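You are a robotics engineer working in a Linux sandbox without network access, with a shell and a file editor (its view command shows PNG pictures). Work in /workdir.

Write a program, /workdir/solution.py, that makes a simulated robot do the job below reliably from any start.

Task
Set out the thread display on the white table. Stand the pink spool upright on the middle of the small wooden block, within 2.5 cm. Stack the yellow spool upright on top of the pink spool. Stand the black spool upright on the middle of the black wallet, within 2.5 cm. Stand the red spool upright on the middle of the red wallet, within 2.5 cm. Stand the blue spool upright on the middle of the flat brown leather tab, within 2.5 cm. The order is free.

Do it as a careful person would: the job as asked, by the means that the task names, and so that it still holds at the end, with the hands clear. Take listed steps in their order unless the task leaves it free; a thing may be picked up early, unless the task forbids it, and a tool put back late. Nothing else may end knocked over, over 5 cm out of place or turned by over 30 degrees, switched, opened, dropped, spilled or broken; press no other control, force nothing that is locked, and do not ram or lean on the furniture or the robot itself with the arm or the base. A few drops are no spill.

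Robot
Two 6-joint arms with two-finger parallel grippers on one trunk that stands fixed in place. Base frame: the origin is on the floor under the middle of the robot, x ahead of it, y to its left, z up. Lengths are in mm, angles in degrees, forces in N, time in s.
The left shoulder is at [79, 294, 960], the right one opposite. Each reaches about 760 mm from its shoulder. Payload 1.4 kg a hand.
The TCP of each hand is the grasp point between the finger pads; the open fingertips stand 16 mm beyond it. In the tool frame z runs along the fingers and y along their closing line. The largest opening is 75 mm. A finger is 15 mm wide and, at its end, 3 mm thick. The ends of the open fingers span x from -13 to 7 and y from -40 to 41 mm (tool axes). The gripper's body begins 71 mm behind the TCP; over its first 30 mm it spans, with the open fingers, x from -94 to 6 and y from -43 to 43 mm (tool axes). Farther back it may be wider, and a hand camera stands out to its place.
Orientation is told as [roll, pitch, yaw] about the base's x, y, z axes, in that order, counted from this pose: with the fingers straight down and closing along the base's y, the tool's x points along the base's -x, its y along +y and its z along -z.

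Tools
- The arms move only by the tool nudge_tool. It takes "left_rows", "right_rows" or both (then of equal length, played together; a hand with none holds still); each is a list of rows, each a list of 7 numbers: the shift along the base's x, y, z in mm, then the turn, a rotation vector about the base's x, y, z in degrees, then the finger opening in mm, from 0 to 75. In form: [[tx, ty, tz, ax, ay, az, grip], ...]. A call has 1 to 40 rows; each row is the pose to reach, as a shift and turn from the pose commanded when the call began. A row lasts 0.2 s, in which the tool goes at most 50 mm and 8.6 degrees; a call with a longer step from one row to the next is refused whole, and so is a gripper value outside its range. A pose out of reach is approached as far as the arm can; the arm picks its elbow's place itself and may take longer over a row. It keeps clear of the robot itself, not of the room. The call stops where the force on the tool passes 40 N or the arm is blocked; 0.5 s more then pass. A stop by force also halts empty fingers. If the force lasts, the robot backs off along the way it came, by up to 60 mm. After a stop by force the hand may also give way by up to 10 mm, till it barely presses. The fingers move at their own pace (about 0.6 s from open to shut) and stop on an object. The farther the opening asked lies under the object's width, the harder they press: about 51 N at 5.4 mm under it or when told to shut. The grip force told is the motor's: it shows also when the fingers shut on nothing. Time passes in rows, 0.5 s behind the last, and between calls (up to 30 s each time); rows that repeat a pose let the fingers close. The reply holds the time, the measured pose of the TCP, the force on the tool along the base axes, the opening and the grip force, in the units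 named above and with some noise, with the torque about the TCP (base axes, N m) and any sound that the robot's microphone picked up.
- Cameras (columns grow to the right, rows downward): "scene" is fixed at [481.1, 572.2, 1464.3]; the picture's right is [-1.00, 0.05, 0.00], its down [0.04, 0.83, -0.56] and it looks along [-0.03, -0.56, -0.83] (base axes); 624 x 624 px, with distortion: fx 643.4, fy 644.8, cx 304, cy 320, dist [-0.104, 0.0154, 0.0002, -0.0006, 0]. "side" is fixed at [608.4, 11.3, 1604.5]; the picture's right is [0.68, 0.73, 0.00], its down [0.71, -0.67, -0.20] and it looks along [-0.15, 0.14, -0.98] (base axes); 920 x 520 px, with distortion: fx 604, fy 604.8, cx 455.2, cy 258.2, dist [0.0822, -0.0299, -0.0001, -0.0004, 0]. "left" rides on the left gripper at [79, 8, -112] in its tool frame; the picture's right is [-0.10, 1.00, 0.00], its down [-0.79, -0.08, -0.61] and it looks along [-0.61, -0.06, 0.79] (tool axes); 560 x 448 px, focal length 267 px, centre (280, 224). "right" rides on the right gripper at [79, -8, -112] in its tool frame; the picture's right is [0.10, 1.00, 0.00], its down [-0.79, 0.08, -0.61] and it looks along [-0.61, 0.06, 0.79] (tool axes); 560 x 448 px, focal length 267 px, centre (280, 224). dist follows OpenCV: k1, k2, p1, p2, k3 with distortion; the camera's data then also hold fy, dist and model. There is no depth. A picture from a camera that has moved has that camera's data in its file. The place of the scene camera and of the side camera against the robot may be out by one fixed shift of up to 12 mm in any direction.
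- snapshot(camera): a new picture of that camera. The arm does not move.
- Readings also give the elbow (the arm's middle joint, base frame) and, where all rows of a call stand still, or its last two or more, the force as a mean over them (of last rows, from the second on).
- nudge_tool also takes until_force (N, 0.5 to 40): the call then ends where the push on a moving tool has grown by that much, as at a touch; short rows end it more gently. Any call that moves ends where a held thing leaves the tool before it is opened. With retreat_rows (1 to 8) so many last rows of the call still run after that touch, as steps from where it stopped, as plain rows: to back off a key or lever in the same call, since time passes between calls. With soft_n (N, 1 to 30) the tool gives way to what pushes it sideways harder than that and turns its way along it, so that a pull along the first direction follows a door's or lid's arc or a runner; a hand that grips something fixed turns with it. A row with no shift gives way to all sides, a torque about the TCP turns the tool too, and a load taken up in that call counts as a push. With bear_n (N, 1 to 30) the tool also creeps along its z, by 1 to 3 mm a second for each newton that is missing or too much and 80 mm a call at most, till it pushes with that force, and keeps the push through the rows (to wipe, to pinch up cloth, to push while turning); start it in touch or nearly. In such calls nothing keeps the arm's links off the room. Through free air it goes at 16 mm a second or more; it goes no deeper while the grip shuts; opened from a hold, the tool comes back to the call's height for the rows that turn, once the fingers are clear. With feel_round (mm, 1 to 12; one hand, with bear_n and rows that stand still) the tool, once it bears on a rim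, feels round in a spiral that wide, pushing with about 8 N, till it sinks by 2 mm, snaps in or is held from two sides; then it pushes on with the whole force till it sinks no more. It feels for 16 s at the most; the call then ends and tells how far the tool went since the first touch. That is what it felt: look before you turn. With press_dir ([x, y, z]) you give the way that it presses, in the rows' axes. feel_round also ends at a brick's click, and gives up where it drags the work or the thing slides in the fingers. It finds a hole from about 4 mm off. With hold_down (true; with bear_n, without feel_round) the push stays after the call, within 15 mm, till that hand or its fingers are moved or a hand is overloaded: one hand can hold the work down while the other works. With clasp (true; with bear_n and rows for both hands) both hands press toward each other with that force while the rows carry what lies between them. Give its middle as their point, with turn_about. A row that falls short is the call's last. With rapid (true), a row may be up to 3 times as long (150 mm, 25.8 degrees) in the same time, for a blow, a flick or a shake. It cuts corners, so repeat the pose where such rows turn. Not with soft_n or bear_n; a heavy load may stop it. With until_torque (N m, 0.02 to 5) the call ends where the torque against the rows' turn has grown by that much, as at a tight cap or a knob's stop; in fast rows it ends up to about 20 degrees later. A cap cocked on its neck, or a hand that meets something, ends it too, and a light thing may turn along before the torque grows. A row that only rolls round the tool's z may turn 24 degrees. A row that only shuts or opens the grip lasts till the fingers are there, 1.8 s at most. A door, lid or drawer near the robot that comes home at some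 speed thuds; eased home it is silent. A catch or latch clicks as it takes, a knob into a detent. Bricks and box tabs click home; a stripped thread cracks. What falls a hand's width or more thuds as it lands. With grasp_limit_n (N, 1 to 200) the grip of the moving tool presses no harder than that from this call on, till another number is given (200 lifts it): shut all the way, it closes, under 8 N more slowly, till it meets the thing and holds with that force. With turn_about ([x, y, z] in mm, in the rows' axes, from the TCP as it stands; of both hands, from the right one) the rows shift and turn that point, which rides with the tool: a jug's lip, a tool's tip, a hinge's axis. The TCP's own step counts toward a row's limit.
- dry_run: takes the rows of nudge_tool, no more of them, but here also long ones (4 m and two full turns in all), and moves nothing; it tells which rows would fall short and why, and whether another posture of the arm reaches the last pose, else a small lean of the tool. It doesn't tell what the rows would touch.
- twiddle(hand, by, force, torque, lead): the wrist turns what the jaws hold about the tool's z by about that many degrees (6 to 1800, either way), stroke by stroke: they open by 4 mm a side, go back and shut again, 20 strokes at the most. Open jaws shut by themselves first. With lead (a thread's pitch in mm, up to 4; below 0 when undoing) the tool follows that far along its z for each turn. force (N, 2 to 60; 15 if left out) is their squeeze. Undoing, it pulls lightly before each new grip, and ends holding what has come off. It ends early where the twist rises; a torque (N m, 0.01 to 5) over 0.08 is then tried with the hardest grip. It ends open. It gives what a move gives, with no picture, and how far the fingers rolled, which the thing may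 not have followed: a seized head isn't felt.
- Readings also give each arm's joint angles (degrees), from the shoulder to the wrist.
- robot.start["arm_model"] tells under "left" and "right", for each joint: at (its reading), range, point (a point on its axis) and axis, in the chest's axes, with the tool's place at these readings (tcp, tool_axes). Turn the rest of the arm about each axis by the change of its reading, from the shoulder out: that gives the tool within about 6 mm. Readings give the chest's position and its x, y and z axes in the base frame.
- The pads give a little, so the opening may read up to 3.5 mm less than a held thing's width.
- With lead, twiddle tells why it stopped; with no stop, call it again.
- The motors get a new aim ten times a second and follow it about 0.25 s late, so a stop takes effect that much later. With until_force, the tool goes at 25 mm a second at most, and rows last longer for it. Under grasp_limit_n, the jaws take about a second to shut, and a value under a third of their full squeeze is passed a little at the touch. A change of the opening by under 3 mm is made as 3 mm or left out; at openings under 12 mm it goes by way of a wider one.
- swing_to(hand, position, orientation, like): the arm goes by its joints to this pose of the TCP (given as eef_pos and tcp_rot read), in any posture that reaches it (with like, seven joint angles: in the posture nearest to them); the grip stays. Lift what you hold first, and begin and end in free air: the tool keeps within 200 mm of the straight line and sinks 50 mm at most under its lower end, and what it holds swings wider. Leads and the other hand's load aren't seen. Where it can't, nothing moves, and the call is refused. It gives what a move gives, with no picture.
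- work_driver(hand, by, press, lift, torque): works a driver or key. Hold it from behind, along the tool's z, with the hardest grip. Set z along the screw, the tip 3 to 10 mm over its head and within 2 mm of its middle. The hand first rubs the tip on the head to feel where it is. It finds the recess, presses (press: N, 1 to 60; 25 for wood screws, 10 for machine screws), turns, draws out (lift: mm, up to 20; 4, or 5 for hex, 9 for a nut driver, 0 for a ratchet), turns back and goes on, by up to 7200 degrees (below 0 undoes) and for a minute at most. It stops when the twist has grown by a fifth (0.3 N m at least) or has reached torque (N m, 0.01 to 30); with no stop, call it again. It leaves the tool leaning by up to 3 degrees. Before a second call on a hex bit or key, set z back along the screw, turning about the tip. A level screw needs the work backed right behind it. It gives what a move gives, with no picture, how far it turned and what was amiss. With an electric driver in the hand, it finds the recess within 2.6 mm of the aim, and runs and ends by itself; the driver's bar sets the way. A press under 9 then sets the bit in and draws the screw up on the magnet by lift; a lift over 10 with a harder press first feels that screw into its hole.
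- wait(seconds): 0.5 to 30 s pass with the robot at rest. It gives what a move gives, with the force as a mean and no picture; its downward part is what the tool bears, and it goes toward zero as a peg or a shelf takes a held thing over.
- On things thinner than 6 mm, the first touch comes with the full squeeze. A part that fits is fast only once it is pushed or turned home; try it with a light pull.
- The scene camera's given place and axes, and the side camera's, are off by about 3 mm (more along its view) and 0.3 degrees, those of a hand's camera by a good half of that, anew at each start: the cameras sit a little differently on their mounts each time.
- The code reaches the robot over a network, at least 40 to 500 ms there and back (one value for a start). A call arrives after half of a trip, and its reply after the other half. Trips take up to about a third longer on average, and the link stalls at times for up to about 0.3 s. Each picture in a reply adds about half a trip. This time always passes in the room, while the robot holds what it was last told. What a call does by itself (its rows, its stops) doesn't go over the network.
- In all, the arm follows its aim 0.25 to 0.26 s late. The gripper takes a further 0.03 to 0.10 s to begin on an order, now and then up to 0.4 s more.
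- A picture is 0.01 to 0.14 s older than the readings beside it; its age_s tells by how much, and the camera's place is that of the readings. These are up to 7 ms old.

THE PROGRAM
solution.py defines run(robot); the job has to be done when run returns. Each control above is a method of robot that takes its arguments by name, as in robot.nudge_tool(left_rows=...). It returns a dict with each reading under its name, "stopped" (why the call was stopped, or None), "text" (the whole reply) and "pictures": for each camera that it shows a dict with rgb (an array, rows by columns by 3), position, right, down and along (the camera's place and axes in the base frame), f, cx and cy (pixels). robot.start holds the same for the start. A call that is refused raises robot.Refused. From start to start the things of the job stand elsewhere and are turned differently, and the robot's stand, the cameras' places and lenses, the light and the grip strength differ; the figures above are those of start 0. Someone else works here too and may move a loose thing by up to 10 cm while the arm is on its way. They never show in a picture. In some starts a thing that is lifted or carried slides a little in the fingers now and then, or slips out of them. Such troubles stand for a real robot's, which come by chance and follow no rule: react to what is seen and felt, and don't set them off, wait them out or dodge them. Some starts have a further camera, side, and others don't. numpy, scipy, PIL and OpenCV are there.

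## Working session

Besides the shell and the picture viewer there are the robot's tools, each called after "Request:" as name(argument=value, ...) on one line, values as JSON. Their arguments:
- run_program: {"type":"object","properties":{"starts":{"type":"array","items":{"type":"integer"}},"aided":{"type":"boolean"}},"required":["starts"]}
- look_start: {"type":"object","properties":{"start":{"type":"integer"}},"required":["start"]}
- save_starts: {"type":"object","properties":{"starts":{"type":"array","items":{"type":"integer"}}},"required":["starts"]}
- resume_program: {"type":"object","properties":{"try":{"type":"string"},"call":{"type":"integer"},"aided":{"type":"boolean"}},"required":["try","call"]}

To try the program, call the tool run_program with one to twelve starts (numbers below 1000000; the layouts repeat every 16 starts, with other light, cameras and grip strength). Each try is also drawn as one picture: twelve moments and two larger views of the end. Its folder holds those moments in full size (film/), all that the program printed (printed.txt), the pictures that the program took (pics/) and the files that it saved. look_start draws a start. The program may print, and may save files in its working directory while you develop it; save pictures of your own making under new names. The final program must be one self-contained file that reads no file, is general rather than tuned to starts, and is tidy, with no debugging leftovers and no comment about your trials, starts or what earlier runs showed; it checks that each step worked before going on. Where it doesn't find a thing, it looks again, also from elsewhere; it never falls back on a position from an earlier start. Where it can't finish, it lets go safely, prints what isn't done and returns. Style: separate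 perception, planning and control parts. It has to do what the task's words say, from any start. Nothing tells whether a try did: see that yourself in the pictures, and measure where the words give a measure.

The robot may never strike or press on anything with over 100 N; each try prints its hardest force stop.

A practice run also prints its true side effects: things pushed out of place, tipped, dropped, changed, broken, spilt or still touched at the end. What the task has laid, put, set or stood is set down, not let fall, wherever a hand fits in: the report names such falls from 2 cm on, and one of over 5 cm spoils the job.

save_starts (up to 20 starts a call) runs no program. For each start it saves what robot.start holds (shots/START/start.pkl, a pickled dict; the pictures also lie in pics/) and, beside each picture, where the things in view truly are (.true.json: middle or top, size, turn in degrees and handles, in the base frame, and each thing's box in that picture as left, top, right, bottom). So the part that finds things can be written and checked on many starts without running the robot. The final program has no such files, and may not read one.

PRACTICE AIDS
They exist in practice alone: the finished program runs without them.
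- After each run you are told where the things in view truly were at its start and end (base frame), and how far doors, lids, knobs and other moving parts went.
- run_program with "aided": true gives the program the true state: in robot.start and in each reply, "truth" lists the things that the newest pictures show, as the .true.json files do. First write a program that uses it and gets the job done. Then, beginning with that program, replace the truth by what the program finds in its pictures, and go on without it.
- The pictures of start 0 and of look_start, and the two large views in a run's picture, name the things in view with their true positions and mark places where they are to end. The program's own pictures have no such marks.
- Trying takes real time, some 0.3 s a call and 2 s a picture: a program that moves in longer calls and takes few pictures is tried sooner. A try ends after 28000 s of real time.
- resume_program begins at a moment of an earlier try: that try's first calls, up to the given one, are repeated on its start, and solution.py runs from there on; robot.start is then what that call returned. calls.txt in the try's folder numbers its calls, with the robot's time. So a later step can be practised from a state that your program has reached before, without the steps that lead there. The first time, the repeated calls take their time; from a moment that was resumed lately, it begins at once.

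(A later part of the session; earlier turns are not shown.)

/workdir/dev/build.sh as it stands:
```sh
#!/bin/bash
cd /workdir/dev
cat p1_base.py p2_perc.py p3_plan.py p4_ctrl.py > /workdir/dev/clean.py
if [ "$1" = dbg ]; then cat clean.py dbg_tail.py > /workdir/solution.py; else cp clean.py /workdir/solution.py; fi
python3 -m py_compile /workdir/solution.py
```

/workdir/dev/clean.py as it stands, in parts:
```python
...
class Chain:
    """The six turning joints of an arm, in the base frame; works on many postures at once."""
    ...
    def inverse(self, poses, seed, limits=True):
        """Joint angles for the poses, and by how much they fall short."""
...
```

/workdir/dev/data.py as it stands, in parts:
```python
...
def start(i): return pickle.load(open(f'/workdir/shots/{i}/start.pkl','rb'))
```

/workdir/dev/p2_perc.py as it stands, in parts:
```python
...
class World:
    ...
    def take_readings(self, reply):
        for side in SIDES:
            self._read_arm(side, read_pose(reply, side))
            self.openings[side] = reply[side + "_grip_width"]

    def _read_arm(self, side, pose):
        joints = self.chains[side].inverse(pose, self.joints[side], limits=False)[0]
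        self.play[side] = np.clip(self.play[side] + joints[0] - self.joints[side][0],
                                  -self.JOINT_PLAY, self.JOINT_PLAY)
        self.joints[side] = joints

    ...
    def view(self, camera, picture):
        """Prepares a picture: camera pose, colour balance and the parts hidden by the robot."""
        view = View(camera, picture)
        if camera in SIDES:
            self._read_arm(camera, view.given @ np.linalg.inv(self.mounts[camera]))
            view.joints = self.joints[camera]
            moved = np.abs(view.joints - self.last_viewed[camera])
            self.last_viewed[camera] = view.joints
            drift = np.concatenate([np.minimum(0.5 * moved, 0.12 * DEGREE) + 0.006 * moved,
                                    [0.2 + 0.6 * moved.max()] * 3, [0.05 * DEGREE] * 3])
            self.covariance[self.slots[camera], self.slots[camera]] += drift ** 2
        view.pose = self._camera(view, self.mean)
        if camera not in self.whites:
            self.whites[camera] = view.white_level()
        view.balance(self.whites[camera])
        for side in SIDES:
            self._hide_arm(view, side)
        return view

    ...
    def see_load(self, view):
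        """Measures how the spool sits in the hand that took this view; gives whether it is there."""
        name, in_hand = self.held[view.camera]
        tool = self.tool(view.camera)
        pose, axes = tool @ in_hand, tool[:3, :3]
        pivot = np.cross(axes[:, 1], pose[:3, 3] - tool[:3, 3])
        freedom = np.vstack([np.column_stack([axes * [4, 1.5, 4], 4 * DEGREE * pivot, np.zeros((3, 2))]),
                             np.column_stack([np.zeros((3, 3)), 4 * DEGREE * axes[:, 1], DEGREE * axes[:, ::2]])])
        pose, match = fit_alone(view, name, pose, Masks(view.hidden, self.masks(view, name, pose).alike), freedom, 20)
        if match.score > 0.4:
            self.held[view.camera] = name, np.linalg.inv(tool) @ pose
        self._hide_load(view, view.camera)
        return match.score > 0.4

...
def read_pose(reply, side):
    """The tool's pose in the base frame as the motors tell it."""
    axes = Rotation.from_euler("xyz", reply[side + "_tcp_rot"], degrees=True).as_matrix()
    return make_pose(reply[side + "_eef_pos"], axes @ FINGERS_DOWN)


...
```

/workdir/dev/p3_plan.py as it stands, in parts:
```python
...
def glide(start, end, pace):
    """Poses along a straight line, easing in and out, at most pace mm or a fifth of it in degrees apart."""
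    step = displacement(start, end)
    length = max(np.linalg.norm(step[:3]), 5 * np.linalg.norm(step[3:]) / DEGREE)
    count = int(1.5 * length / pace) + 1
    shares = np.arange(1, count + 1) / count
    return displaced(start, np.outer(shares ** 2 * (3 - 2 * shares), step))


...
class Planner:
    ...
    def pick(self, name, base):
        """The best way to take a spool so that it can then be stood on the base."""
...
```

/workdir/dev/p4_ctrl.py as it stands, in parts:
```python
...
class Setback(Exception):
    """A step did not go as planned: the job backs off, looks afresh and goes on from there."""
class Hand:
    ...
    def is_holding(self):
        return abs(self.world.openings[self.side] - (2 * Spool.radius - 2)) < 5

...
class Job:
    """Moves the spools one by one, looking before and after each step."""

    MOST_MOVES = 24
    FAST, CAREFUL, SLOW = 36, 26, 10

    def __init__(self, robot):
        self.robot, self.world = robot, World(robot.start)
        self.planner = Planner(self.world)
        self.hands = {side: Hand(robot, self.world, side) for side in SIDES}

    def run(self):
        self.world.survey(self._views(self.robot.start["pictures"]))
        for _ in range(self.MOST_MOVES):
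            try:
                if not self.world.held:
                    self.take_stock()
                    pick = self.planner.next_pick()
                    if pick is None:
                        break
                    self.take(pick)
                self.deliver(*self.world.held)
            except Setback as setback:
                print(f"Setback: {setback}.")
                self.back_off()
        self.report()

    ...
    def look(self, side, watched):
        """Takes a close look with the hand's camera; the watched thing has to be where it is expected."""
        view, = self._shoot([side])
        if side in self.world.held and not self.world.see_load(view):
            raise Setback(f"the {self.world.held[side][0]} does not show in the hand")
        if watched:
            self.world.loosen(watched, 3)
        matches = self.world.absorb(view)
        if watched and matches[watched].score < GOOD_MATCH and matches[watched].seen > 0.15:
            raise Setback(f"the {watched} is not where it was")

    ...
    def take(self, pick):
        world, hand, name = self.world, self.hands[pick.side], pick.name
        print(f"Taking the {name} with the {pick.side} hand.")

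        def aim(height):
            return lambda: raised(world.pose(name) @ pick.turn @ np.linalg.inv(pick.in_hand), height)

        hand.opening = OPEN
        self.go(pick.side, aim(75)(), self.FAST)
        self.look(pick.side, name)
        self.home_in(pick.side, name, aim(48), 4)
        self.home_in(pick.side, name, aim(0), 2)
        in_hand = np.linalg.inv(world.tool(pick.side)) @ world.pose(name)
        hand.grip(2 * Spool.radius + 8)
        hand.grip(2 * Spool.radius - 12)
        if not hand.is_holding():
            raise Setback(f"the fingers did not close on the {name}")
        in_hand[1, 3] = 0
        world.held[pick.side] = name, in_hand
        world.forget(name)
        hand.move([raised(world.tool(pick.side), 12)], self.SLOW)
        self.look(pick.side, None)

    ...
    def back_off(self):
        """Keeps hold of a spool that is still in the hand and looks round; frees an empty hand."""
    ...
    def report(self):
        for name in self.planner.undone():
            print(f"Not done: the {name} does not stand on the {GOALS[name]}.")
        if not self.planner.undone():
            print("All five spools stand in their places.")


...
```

```bash
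cd /workdir/runs && cat 006_start13/printed.txt | cut -c1-220 | head -150; ls 006_start13 006_start13/pics | head -40; head -12 006_start13/calls.txt | cut -c1-200
```

```text
   [0] left tcp [261.5 457.1 320.2] woob:70/18 redw:91/98 blaw:86/21 blas:95/95 blus:73/11 pins:96/99
   [0] right tcp [ 391.6 -225.4  284.4] woob:81/99 redw:92/99 leat:91/99 blus:88/99 pins:97/99
   [0] left tcp [261.2 458.1 319.4] woob:70/18 redw:93/98 blaw:88/20 blas:95/95 blus:75/10 pins:96/99 reds:93/95 yels:93/99
   [0] right tcp [ 391.4 -225.5  284.1] woob:81/99 redw:94/97 leat:92/99 blus:87/99 pins:97/99 reds:92/99 yels:86/99
   [6] left tcp [320.5 235.7 251.2] woob:91/75 redw:94/96 blaw:93/70 leat:86/78 blas:92/85 blus:90/93 pins:94/99 reds:92/70 yels:90/57
   [6] right tcp [ 323.5 -237.9  252.5] woob:55/12 redw:93/67 blaw:94/92 leat:94/99 blas:93/91 blus:90/99 pins:97/96 reds:95/99 yels:90/99
PICK cost 0.4 pitch 54 yaw 15 table -1.2 {'woob': [598.0, 171.0, -0.0], 'redw': [719.0, -120.0, -0.0], 'blaw': [719.0, 10.0, 0.0], 'leat': [488.0, -200.0, -0.0], 'blas': [610.0, 2.0, -0.0], 'blus': [472.0, -105.0, 0.0], 
Taking the red spool with the right hand.
   [8] right tcp [ 608.3 -116.8  117.8] woob:72/35 redw:91/71 blaw:86/97 blas:95/89 reds:94/78
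   [10] right tcp [ 608.5 -116.3   91.1] woob:72/37 redw:90/62 blaw:71/97 blas:93/87 reds:94/64
      homed 2 calls, miss [ 0.1  0.3 -0.7] [ 0.1 -0.3  0.1] elbow 94
   [13] right tcp [ 610.  -115.5   43.8] woob:73/39 redw:0/55 blaw:90/92 blas:91/89 reds:92/55
   [17] right tcp [ 610.  -117.5   43.6] woob:74/39 redw:0/56 blaw:91/91 blas:90/89 reds:92/55
   [22] right tcp [ 609.7 -114.2   45.2] woob:73/40 redw:-2/56 blaw:93/91 blas:89/88 reds:92/54
   [28] right tcp [ 607.1 -115.8   42.6] woob:75/41 redw:0/55 blaw:88/88 blas:92/88 reds:93/54
      homed 18 calls, miss [ 0.6 -0.6 -0.3] [ 0.2 -0.2 -0.2] elbow 92
      load True [-0.6 -0.4  0.1] [-0.1 -1.7  0.1] width 28.4
   [32] right tcp [ 605.6 -115.9   51.5] woob:75/42 redw:-1/58 blaw:86/94 blas:93/88
Standing the red spool on the red wallet.
      load True [-0.2  0.1 -0.2] [-0.  -1.3  0.1] width 28.4
   [34] right tcp [ 719.5 -117.3  107.8] redw:-3/48 blaw:83/91
Setback: the red wallet is not where it was.
      load True [-0.1 -0.1 -0.3] [ 0.  -0.8 -0.1] width 28.4
   [39] left tcp [319.6 235.4 250.7] woob:91/74 redw:-2/99 blaw:91/71 leat:87/77 blas:92/87 blus:92/89 pins:95/99 yels:88/47
   [39] right tcp [ 719.6 -116.9  124.1] redw:-3/38 blaw:90/84
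   [39] left tcp [319.5 235.3 250.9] woob:91/74 redw:95/99 blaw:92/70 leat:86/78 blas:92/87 blus:92/88 pins:95/99 yels:87/47
   [39] right tcp [ 718.6 -118.2  124.2] redw:91/41 blaw:90/86
Standing the red spool on the red wallet.
      load True [ 0.1 -0.  -0. ] [-0.   0.2  0. ] width 28.4
   [41] right tcp [ 750.4 -194.2  111. ] redw:88/52 blaw:77/37
      load True [-0.4  0.   0. ] [-0.  -1.2  0. ] width 28.4
   [43] right tcp [ 752.5 -194.3   75.7] redw:87/90 blaw:83/39
      load True [-0.4  0.  -0.1] [-0.  -1.4  0. ] width 28.4
   [47] right tcp [ 750.9 -190.8   74.6] redw:89/89 blaw:88/41
      load True [-0.1 -0.1 -0.2] [ 0.1 -0.8 -0.1] width 28.4
   [53] right tcp [ 748.1 -194.4   71.7] redw:87/89 blaw:87/40
Setback: the right hand was stopped: row 1 steps farther than a row can; nothing moved.
      load True [ 0. -0. -0.] [ 0.1 -0.2 -0.1] width 28.4
   [62] left tcp [319.4 234.6 250.7] woob:91/73 redw:91/90 blaw:92/70 leat:85/77 blas:92/86 blus:89/85 pins:95/99 yels:87/43
   [62] right tcp [ 737.8 -194.6   81.2] redw:89/89 blaw:92/46
Standing the red spool on the red wallet.
      load True [ 0.6  0.  -0.2] [-0.   1.6  0. ] width 28.4
   [64] right tcp [ 751.2 -190.1  119.3] redw:91/46 blaw:86/38
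      load True [-0.6 -0.   0.2] [ 0.1 -1.3 -0.1] width 28.4
   [69] right tcp [ 746.1 -195.6   73.3] redw:87/90 blaw:89/42
      homed 5 calls, miss [-1.3  0.9 -0.2] [0.1 0.6 0.2] elbow 28
      load True [-0.1 -0.1 -0.1] [ 0.1 -0.5 -0.1] width 28.4
   [71] right tcp [ 747.6 -192.6   72.2] redw:88/90 blaw:85/43
   [75] right tcp [ 742.3 -192.5  110.9] redw:88/46 blaw:89/44 reds:94/37
   [80] left tcp [319.3 234.4 250.5] woob:91/73 redw:93/83 blaw:93/69 leat:86/79 blas:90/85 blus:88/81 pins:96/99 yels:89/40 reds:89/23
   [80] right tcp [ 327.7 -239.5  253.9] woob:86/24 redw:94/53 blaw:95/93 leat:93/99 blas:96/90 blus:91/99 pins:97/99 yels:90/99
PICK cost 5.1 pitch 60 yaw -8 table 2.2 {'woob': [599.0, 171.0, 0.0], 'redw': [762.0, -195.0, -0.0], 'blaw': [720.0, 10.0, -0.0], 'leat': [489.0, -200.0, -0.0], 'blas': [610.0, 3.0, -0.0], 'blus': [473.0, -105.0, 0.0], '
Taking the black spool with the left hand.
   [82] left tcp [609.4   1.7 125.7] redw:93/88 blaw:87/62 blas:92/33 reds:95/68
   [84] left tcp [608.1   2.4  91.3] redw:92/91 blaw:90/54 blas:91/54 reds:96/81
      homed 2 calls, miss [ 0.4 -0.3  0.8] [ 0.  -0.   0.2] elbow 79
   [86] left tcp [607.8   2.6  43.4] redw:85/96 blaw:89/51 blas:44/58 reds:95/97
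Setback: the black spool is not where it was.
   [91] left tcp [321.4 239.8 249.7] woob:90/73 redw:93/61 blaw:92/68 leat:86/77 blas:88/85 blus:90/99 pins:97/99 yels:90/97 reds:70/25
   [91] right tcp [ 326.8 -239.2  253. ] woob:86/22 redw:93/53 blaw:94/92 leat:94/99 blas:95/80 blus:90/99 pins:97/99 yels:93/99
PICK cost 5.1 pitch 60 yaw 57 table 1.9 {'woob': [600.0, 171.0, 0.0], 'redw': [761.0, -195.0, 0.0], 'blaw': [720.0, 10.0, -0.0], 'leat': [489.0, -200.0, -0.0], 'blas': [611.0, 3.0, -0.0], 'blus': [473.0, -105.0, 0.0], 'p
Taking the black spool with the right hand.
   [93] right tcp [611.5  -4.3 113. ] woob:87/98 blaw:84/91 blas:92/73
   [96] right tcp [609.2   3.1  94.3] woob:91/95 blaw:86/99 blas:92/99
      homed 3 calls, miss [-0.1 -1.2 -2.2] [ 0.2 -0.1 -0.2] elbow 74
   [99] right tcp [609.    2.3  45.2] woob:90/71 blaw:81/99 blas:77/99 pins:91/27
   [105] right tcp [610.    0.6  44.7] woob:90/71 blaw:81/99 blas:76/99 pins:90/22
      homed 9 calls, miss [-1.7 -0.4 -0.6] [ 0.1 -0.1  0.2] elbow 71
      load True [-1.1 -1.   1.8] [-0.1 -1.7  0.1] width 28.7
   [109] right tcp [609.7   0.2  55.3] woob:90/84 blaw:88/98 pins:87/17
Standing the black spool on the black wallet.
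      load True [-0.3  0.4  0.6] [ 0.1 -0.2 -0.2] width 28.7
   [111] right tcp [714.7   5.7 111.3] woob:85/38 blaw:83/41
      load True [ 0.1 -0.2 -0.3] [ 0.1 -0.4 -0.1] width 28.7
   [114] right tcp [714.2   6.1  78.7] woob:79/41 blaw:82/83
      load True [-0.2  0.1  0.2] [ 0.1 -0.3 -0.1] width 28.7
   [119] right tcp [712.2   7.6  79.2] woob:79/44 blaw:84/83
      load True [-0.1 -0.   0.1] [ 0.1 -0.3 -0.1] width 28.7
   [122] right tcp [709.5   8.9  78.9] woob:79/45 blaw:84/84
      load True [-0.5 -0.   0.5] [ 0.1 -1.5 -0.1] width 28.7
   [128] right tcp [706.7   8.1  71.7] woob:78/47 blaw:88/91
      homed 17 calls, miss [ 1.4 -0.8  4.8] [-0.2  1.1 -0.9] elbow 28
      load True [-0.2 -0.1 -0.2] [ 0.  -1.3 -0.1] width 28.7
   [130] right tcp [711.2   9.1  75.3] woob:78/44 blaw:88/85
   [134] right tcp [709.3   8.1 118.6] woob:74/41 blaw:87/23 blas:91/41
   [139] left tcp [321.9 241.  250. ] woob:90/74 redw:91/59 blaw:93/52 leat:87/76 blus:91/99 pins:96/99 yels:91/98 reds:79/27 blas:60/11
   [139] right tcp [ 316.2 -237.6  248.8] woob:81/8 redw:93/51 blaw:95/80 leat:92/99 blus:93/99 pins:97/99 yels:90/99 blas:74/11
PICK cost 0.3 pitch 30 yaw 45 table 1.2 {'woob': [600.0, 172.0, 0.0], 'redw': [761.0, -194.0, 0.0], 'blaw': [720.0, 10.0, -0.0], 'leat': [489.0, -199.0, -0.0], 'blus': [473.0, -104.0, 0.0], 'pins': [475.0, 87.0, 0.0], 'y
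Taking the blue spool with the right hand.
   [141] right tcp [ 472.7 -110.1  112.2] woob:70/37 redw:94/69 blaw:92/28 leat:94/27 blus:94/99 pins:97/99 yels:93/99 reds:94/53
   [143] right tcp [ 472.9 -105.3   85.9] woob:71/39 redw:88/52 blaw:88/19 leat:94/39 blus:95/99 pins:97/94 yels:94/94 reds:92/38
      homed 2 calls, miss [-0.4  0.1  0.2] [ 0.  -0.3  0.5] elbow 105
   [145] right tcp [ 472.6 -103.7   37.9] woob:76/28 redw:87/38 blaw:85/17 leat:95/58 blus:94/99 pins:85/17 yels:74/6
      homed 2 calls, miss [-0.3 -1.3  0.2] [ 0.2 -0.1  0.4] elbow 104
      load True [ 3.1 -0.6 -1.5] [-0.1  0.1  0.1] width 27.5
   [149] right tcp [ 469.7 -104.    43.8] woob:54/11 redw:87/37 blaw:93/35 leat:95/57 pins:97/96 yels:93/48
Standing the blue spool on the leather tab.
      load True [ 0.2  0.2 -0.4] [-0.  -0.1  0. ] width 27.5
   [151] right tcp [ 492.6 -200.    80.2] woob:76/48 blaw:95/72 leat:96/99 yels:95/83 blas:92/49
      load True [-0.  -0.3 -0.9] [ 0.2 -1.  -0.1] width 27.5
   [153] right tcp [ 495.3 -199.4   50.8] woob:78/44 redw:89/17 blaw:93/62 leat:96/85 yels:93/58 blas:80/10
      load True [ 0.1  0.1 -1. ] [-0.1 -0.9  0.1] width 27.5
   [155] right tcp [ 494.6 -198.5   47. ] woob:77/44 redw:90/25 blaw:93/57 leat:96/80 yels:95/59
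      homed 4 calls, miss [ 1.   0.  -0.5] [-0.3  0.7 -0.1] elbow 108
      load True [-0.5 -0.  -0.4] [-0.1 -1.   0. ] width 27.5
   [157] right tcp [ 499.6 -198.2   42.2] woob:77/43 redw:90/28 blaw:92/58 leat:96/81 yels:92/37
   [161] right tcp [ 494.8 -199.    87.1] woob:76/49 redw:90/66 blaw:92/30 leat:95/83 yels:95/93 reds:95/59 blus:97/99
   [166] left tcp [321.7 240.8 250.1] woob:90/74 redw:90/60 blaw:92/52 leat:80/70 pins:96/99 yels:91/98 reds:79/26 blas:59/15 blus:90/99
   [166] right tcp [ 318.9 -238.4  249.8] woob:79/6 redw:91/49 blaw:96/80 leat:93/81 pins:97/99 yels:91/99 blas:66/10 blus:94/99
PICK cost 0.1 pitch 38 yaw -31 table 0.3 {'woob': [600.0, 171.0, 0.0], 'redw': [762.0, -194.0, -0.0], 'blaw': [721.0, 10.0, -0.0], 'leat': [490.0, -200.0, -1.0], 'pins': [475.0, 87.0, 0.0], 'yels': [472.0, -34.0, 0.0], '
Taking the pink spool with the left hand.
   [168] left tcp [475.2  87.5 110.6] woob:89/79 redw:91/62 blaw:94/50 leat:86/70 pins:97/99 yels:94/99 reds:96/59 blas:94/40 blus:93/99
   [170] left tcp [474.9  87.4  87.3] woob:90/73 redw:91/63 blaw:94/44 leat:84/71 pins:97/99 yels:94/99 reds:94/67 blas:90/49 blus:93/99
      homed 2 calls, miss [-0.8  0.4 -1.1] [-0.  0. -0.] elbow 112
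   [172] left tcp [472.4  88.7  37.8] woob:91/57 redw:88/69 blaw:89/28 leat:73/72 pins:95/99 yels:94/92 reds:95/81 blas:69/65 blus:93/99
      homed 2 calls, miss [ 1.2 -0.6  0.4] [-0.  -0.2  0.2] elbow 112
      load True [ 1.1 -0.7 -0.7] [-0.2  1.1  0.2] width 27.8
   [176] left tcp [470.3  89.4  44.8] woob:94/69 redw:87/20 leat:76/72 yels:94/99 blus:93/99
Standing the pink spool on the wooden block.
      load True [ 0.2  0.  -1.8] [ 0.1 -2.1 -0.1] width 27.7
   [178] left tcp [597.4 170.9 167.7] woob:82/62 redw:93/87 blaw:92/59 reds:93/52 blas:88/29
      load True [-1.8  0.3  0.5] [-0.  -2.3  0. ] width 27.7
   [184] left tcp [599.3 173.4 131. ] woob:79/70 redw:93/88 blaw:80/30 reds:95/61 blas:86/47
      load True [ 0.4 -0.1 -1.9] [ 0.1 -1.8 -0.1] width 27.7
   [187] left tcp [602.6 170.7 132.6] woob:79/70 redw:92/87 blaw:84/39 reds:96/59 blas:89/42
      homed 9 calls, miss [ 2.3  1.6 -0. ] [0.7 2.  0.5] elbow 76
      load True [ 0.4 -0.1 -1.8] [ 0.1 -1.7 -0.1] width 27.7
   [189] left tcp [606.2 171.8 130.7] woob:78/70 redw:93/85 blaw:85/41 reds:95/60 blas:89/41
   [193] left tcp [602.  173.2 170. ] woob:81/61 redw:94/86 blaw:94/75 reds:91/49 blas:83/20 pins:97/99
   [198] left tcp [324.7 239.8 257.2] woob:90/78 redw:90/58 blaw:91/55 leat:79/70 yels:90/99 reds:89/23 blus:92/99 pins:50/11
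   [198] right tcp [ 318.  -239.   249.8] woob:80/9 redw:93/45 blaw:96/80 leat:92/81 yels:93/99 blas:51/10 blus:94/99
PICK cost 0.0 pitch 38 yaw -43 table 0.4 {'woob': [600.0, 172.0, 0.0], 'redw': [762.0, -194.0, -0.0], 'blaw': [721.0, 10.0, -0.0], 'leat': [490.0, -200.0, -1.0], 'yels': [472.0, -34.0, 0.0], 'reds': [754.0, -194.0, 24.0]
Taking the yellow spool with the left hand.
   [200] left tcp [469.8 -31.6 112.2] redw:90/39 blaw:94/85 leat:90/72 yels:95/99 reds:86/24 blas:91/56 blus:94/99
   [202] left tcp [471.  -32.5  85. ] redw:89/38 blaw:94/87 leat:89/74 yels:95/99 reds:88/28 blas:90/65 blus:95/80
      homed 2 calls, miss [ 1.2 -0.1  1.3] [-0.3 -0.2 -0. ] elbow 92
   [208] left tcp [471.9 -33.3  36.6] redw:88/34 blaw:93/91 leat:85/50 yels:93/99 reds:89/36 blas:79/87
      homed 6 calls, miss [-0.3  0.7  1.6] [ 0.4 -0.   0.2] elbow 91
      load True [ 1.1 -0.3 -1.1] [-0.  -0.7  0. ] width 28.1
   [212] left tcp [471.8 -33.2  46.2] redw:79/12 blaw:93/90 leat:85/76 blas:79/82 blus:93/88
Standing the yellow spool on the pink spool.
      load True [ 0.1 -0.1 -1.1] [ 0.2 -1.4 -0.1] width 28.1
   [214] left tcp [607.7 173.6 223.7] woob:92/29 redw:94/86 blaw:95/83 reds:92/34 blas:80/8 pins:96/90
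      load True [-0.1 -0.  -0.5] [ 0.2 -0.9 -0.1] width 28.1
   [219] left tcp [608.3 171.8 189.6] woob:92/47 redw:94/86 blaw:94/78 reds:90/43 blas:78/19 pins:96/99
      load True [-0.  -0.  -0.3] [ 0.1 -0.4 -0.1] width 28.0
   [225] left tcp [607.7 170.4 188.6] woob:92/48 redw:94/86 blaw:95/79 reds:89/45 blas:80/17 pins:96/99
      load True [-0.  -0.  -0.1] [ 0.1 -0.2 -0. ] width 28.0
   [231] left tcp [609.5 171.  190.7] woob:93/46 redw:93/86 blaw:95/80 reds:89/44 blas:79/16 pins:96/99
      homed 17 calls, miss [-0.  -0.4  0. ] [-0.2  0.   0.2] elbow 69
006_start13:
calls.txt
film
film.png
pics
printed.txt
solution.py

006_start13/pics:
000_left.json
000_left.png
000_right.json
000_right.png
000_scene.json
000_scene.png
000_side.json
000_side.png
004_scene.json
004_scene.png
005_side.json
005_side.png
006_left.json
006_left.png
007_right.json
007_right.png
010_right.json
010_right.png
012_right.json
012_right.png
016_right.json
016_right.png
020_right.json
020_right.png
026_right.json
026_right.png
033_right.json
033_right.png
038_right.json
038_right.png
040_right.json
1 13.5 s nudge_tool
2 15.9 s nudge_tool
3 16.0 s snapshot
4 16.1 s snapshot
5 16.2 s snapshot
6 16.3 s snapshot
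7 22.7 s nudge_tool
8 22.8 s snapshot
9 24.8 s nudge_tool
10 24.9 s snapshot
11 27.6 s nudge_tool
12 28.5 s nudge_tool
```

View /workdir/start0/pics/000_scene.png

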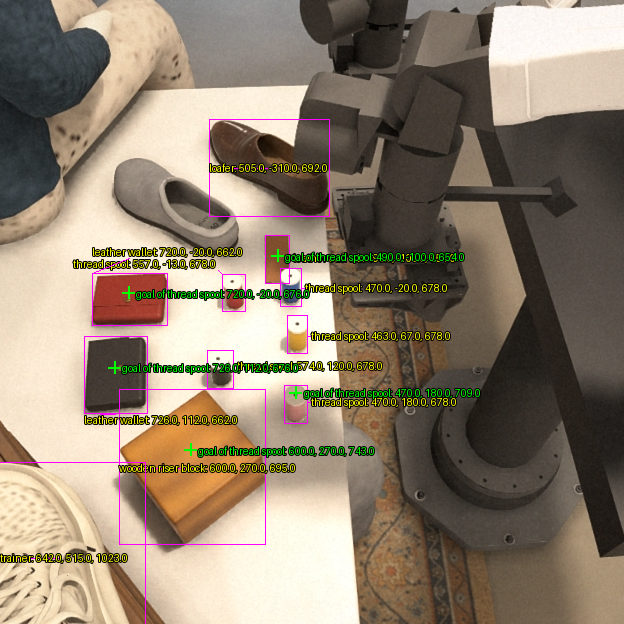

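```bash
cd /workdir/dev && python3 - <<'E'
import re
def sub(f,a,b):
    s=open(f).read(); assert s.count(a)==1,(f,a,s.count(a)); open(f,'w').write(s.replace(a,b))
sub('p2_perc.py','''            self._read_arm(side, read_pose(reply, side))
''','''            self._read_arm(side, read_pose(reply, side), np.radians(reply[side + "_joint angles"])[Chain.MOVING])
''')
sub('p2_perc.py','''    def _read_arm(self, side, pose):
        joints = self.chains[side].inverse(pose, self.joints[side], limits=False)[0]
''','''    def _read_arm(self, side, pose, seed):
        joints = self.chains[side].inverse(pose, seed, limits=False)[0]
''')
sub('p2_perc.py','''np.linalg.inv(self.mounts[camera]))
''','''np.linalg.inv(self.mounts[camera]), self.joints[camera])
''')
sub('p3_plan.py','''at most pace mm or a fifth of it in degrees apart''','''at most pace mm or a sixth of it in degrees apart''')
sub('p3_plan.py','''5 * np.linalg.norm(step[3:])''','''6 * np.linalg.norm(step[3:])''')
# load anchored to the grasp
sub('p2_perc.py','''        name, in_hand = self.held[view.camera]
        tool = self.tool(view.camera)
        pose, axes = tool @ in_hand, tool[:3, :3]
''','''        name, in_hand = self.held[view.camera]
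        tool = self.tool(view.camera)
        pose, axes = tool @ self.grasped, tool[:3, :3]
''')
sub('p4_ctrl.py','''        world.held[pick.side] = name, in_hand
''','''        world.held[pick.side] = name, in_hand
        world.grasped = in_hand
''')
sub('p4_ctrl.py','''        if side in self.world.held and not self.world.see_load(view):
            raise Setback(f"the {self.world.held[side][0]} does not show in the hand")
''','''        if side in self.world.held:
            if not self.hands[side].is_holding():
                raise Setback(f"the {self.world.held[side][0]} has left the hand")
            self.world.see_load(view)
''')
sub('p4_ctrl.py','''            try:
                if not self.world.held:
''','''            try:
                if shaken:
                    shaken = False
                    self.back_off()
                if not self.world.held:
''')
sub('p4_ctrl.py','''                self.back_off()
        self.report()''','''                shaken = True
        self.report()''')
sub('p4_ctrl.py','''        for _ in range(self.MOST_MOVES):''','''        shaken = False
        for _ in range(self.MOST_MOVES):''')
sub('p4_ctrl.py','MOST_MOVES = 24','MOST_MOVES = 12')
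E
./build.sh dbg; python3 - <<'E'
import pickle
s=pickle.load(open('/workdir/shots/0/start.pkl','rb'))
print(s.keys()); print(s['left_joint angles'], s['arm_model']['left']['at'])
E
```

```text
dict_keys(['stopped', 'text', 'clock', 'left_eef_pos', 'left_tcp_rot', 'left_ft_force', 'left_moment', 'left_grip_width', 'left_finger_force', 'left_joint angles', 'left_elbow', 'right_eef_pos', 'right_tcp_rot', 'right_ft_force', 'right_moment', 'right_grip_width', 'right_finger_force', 'right_joint angles', 'right_elbow', 'chest position', 'chest axes', 'pictures', 'arm_model'])
[17.2, 15.0, 0.0, 91.1, 74.7, 90.3, 17.1] [17.19, 14.99, 0.0, 91.05, 74.66, 90.31, 17.07]
```

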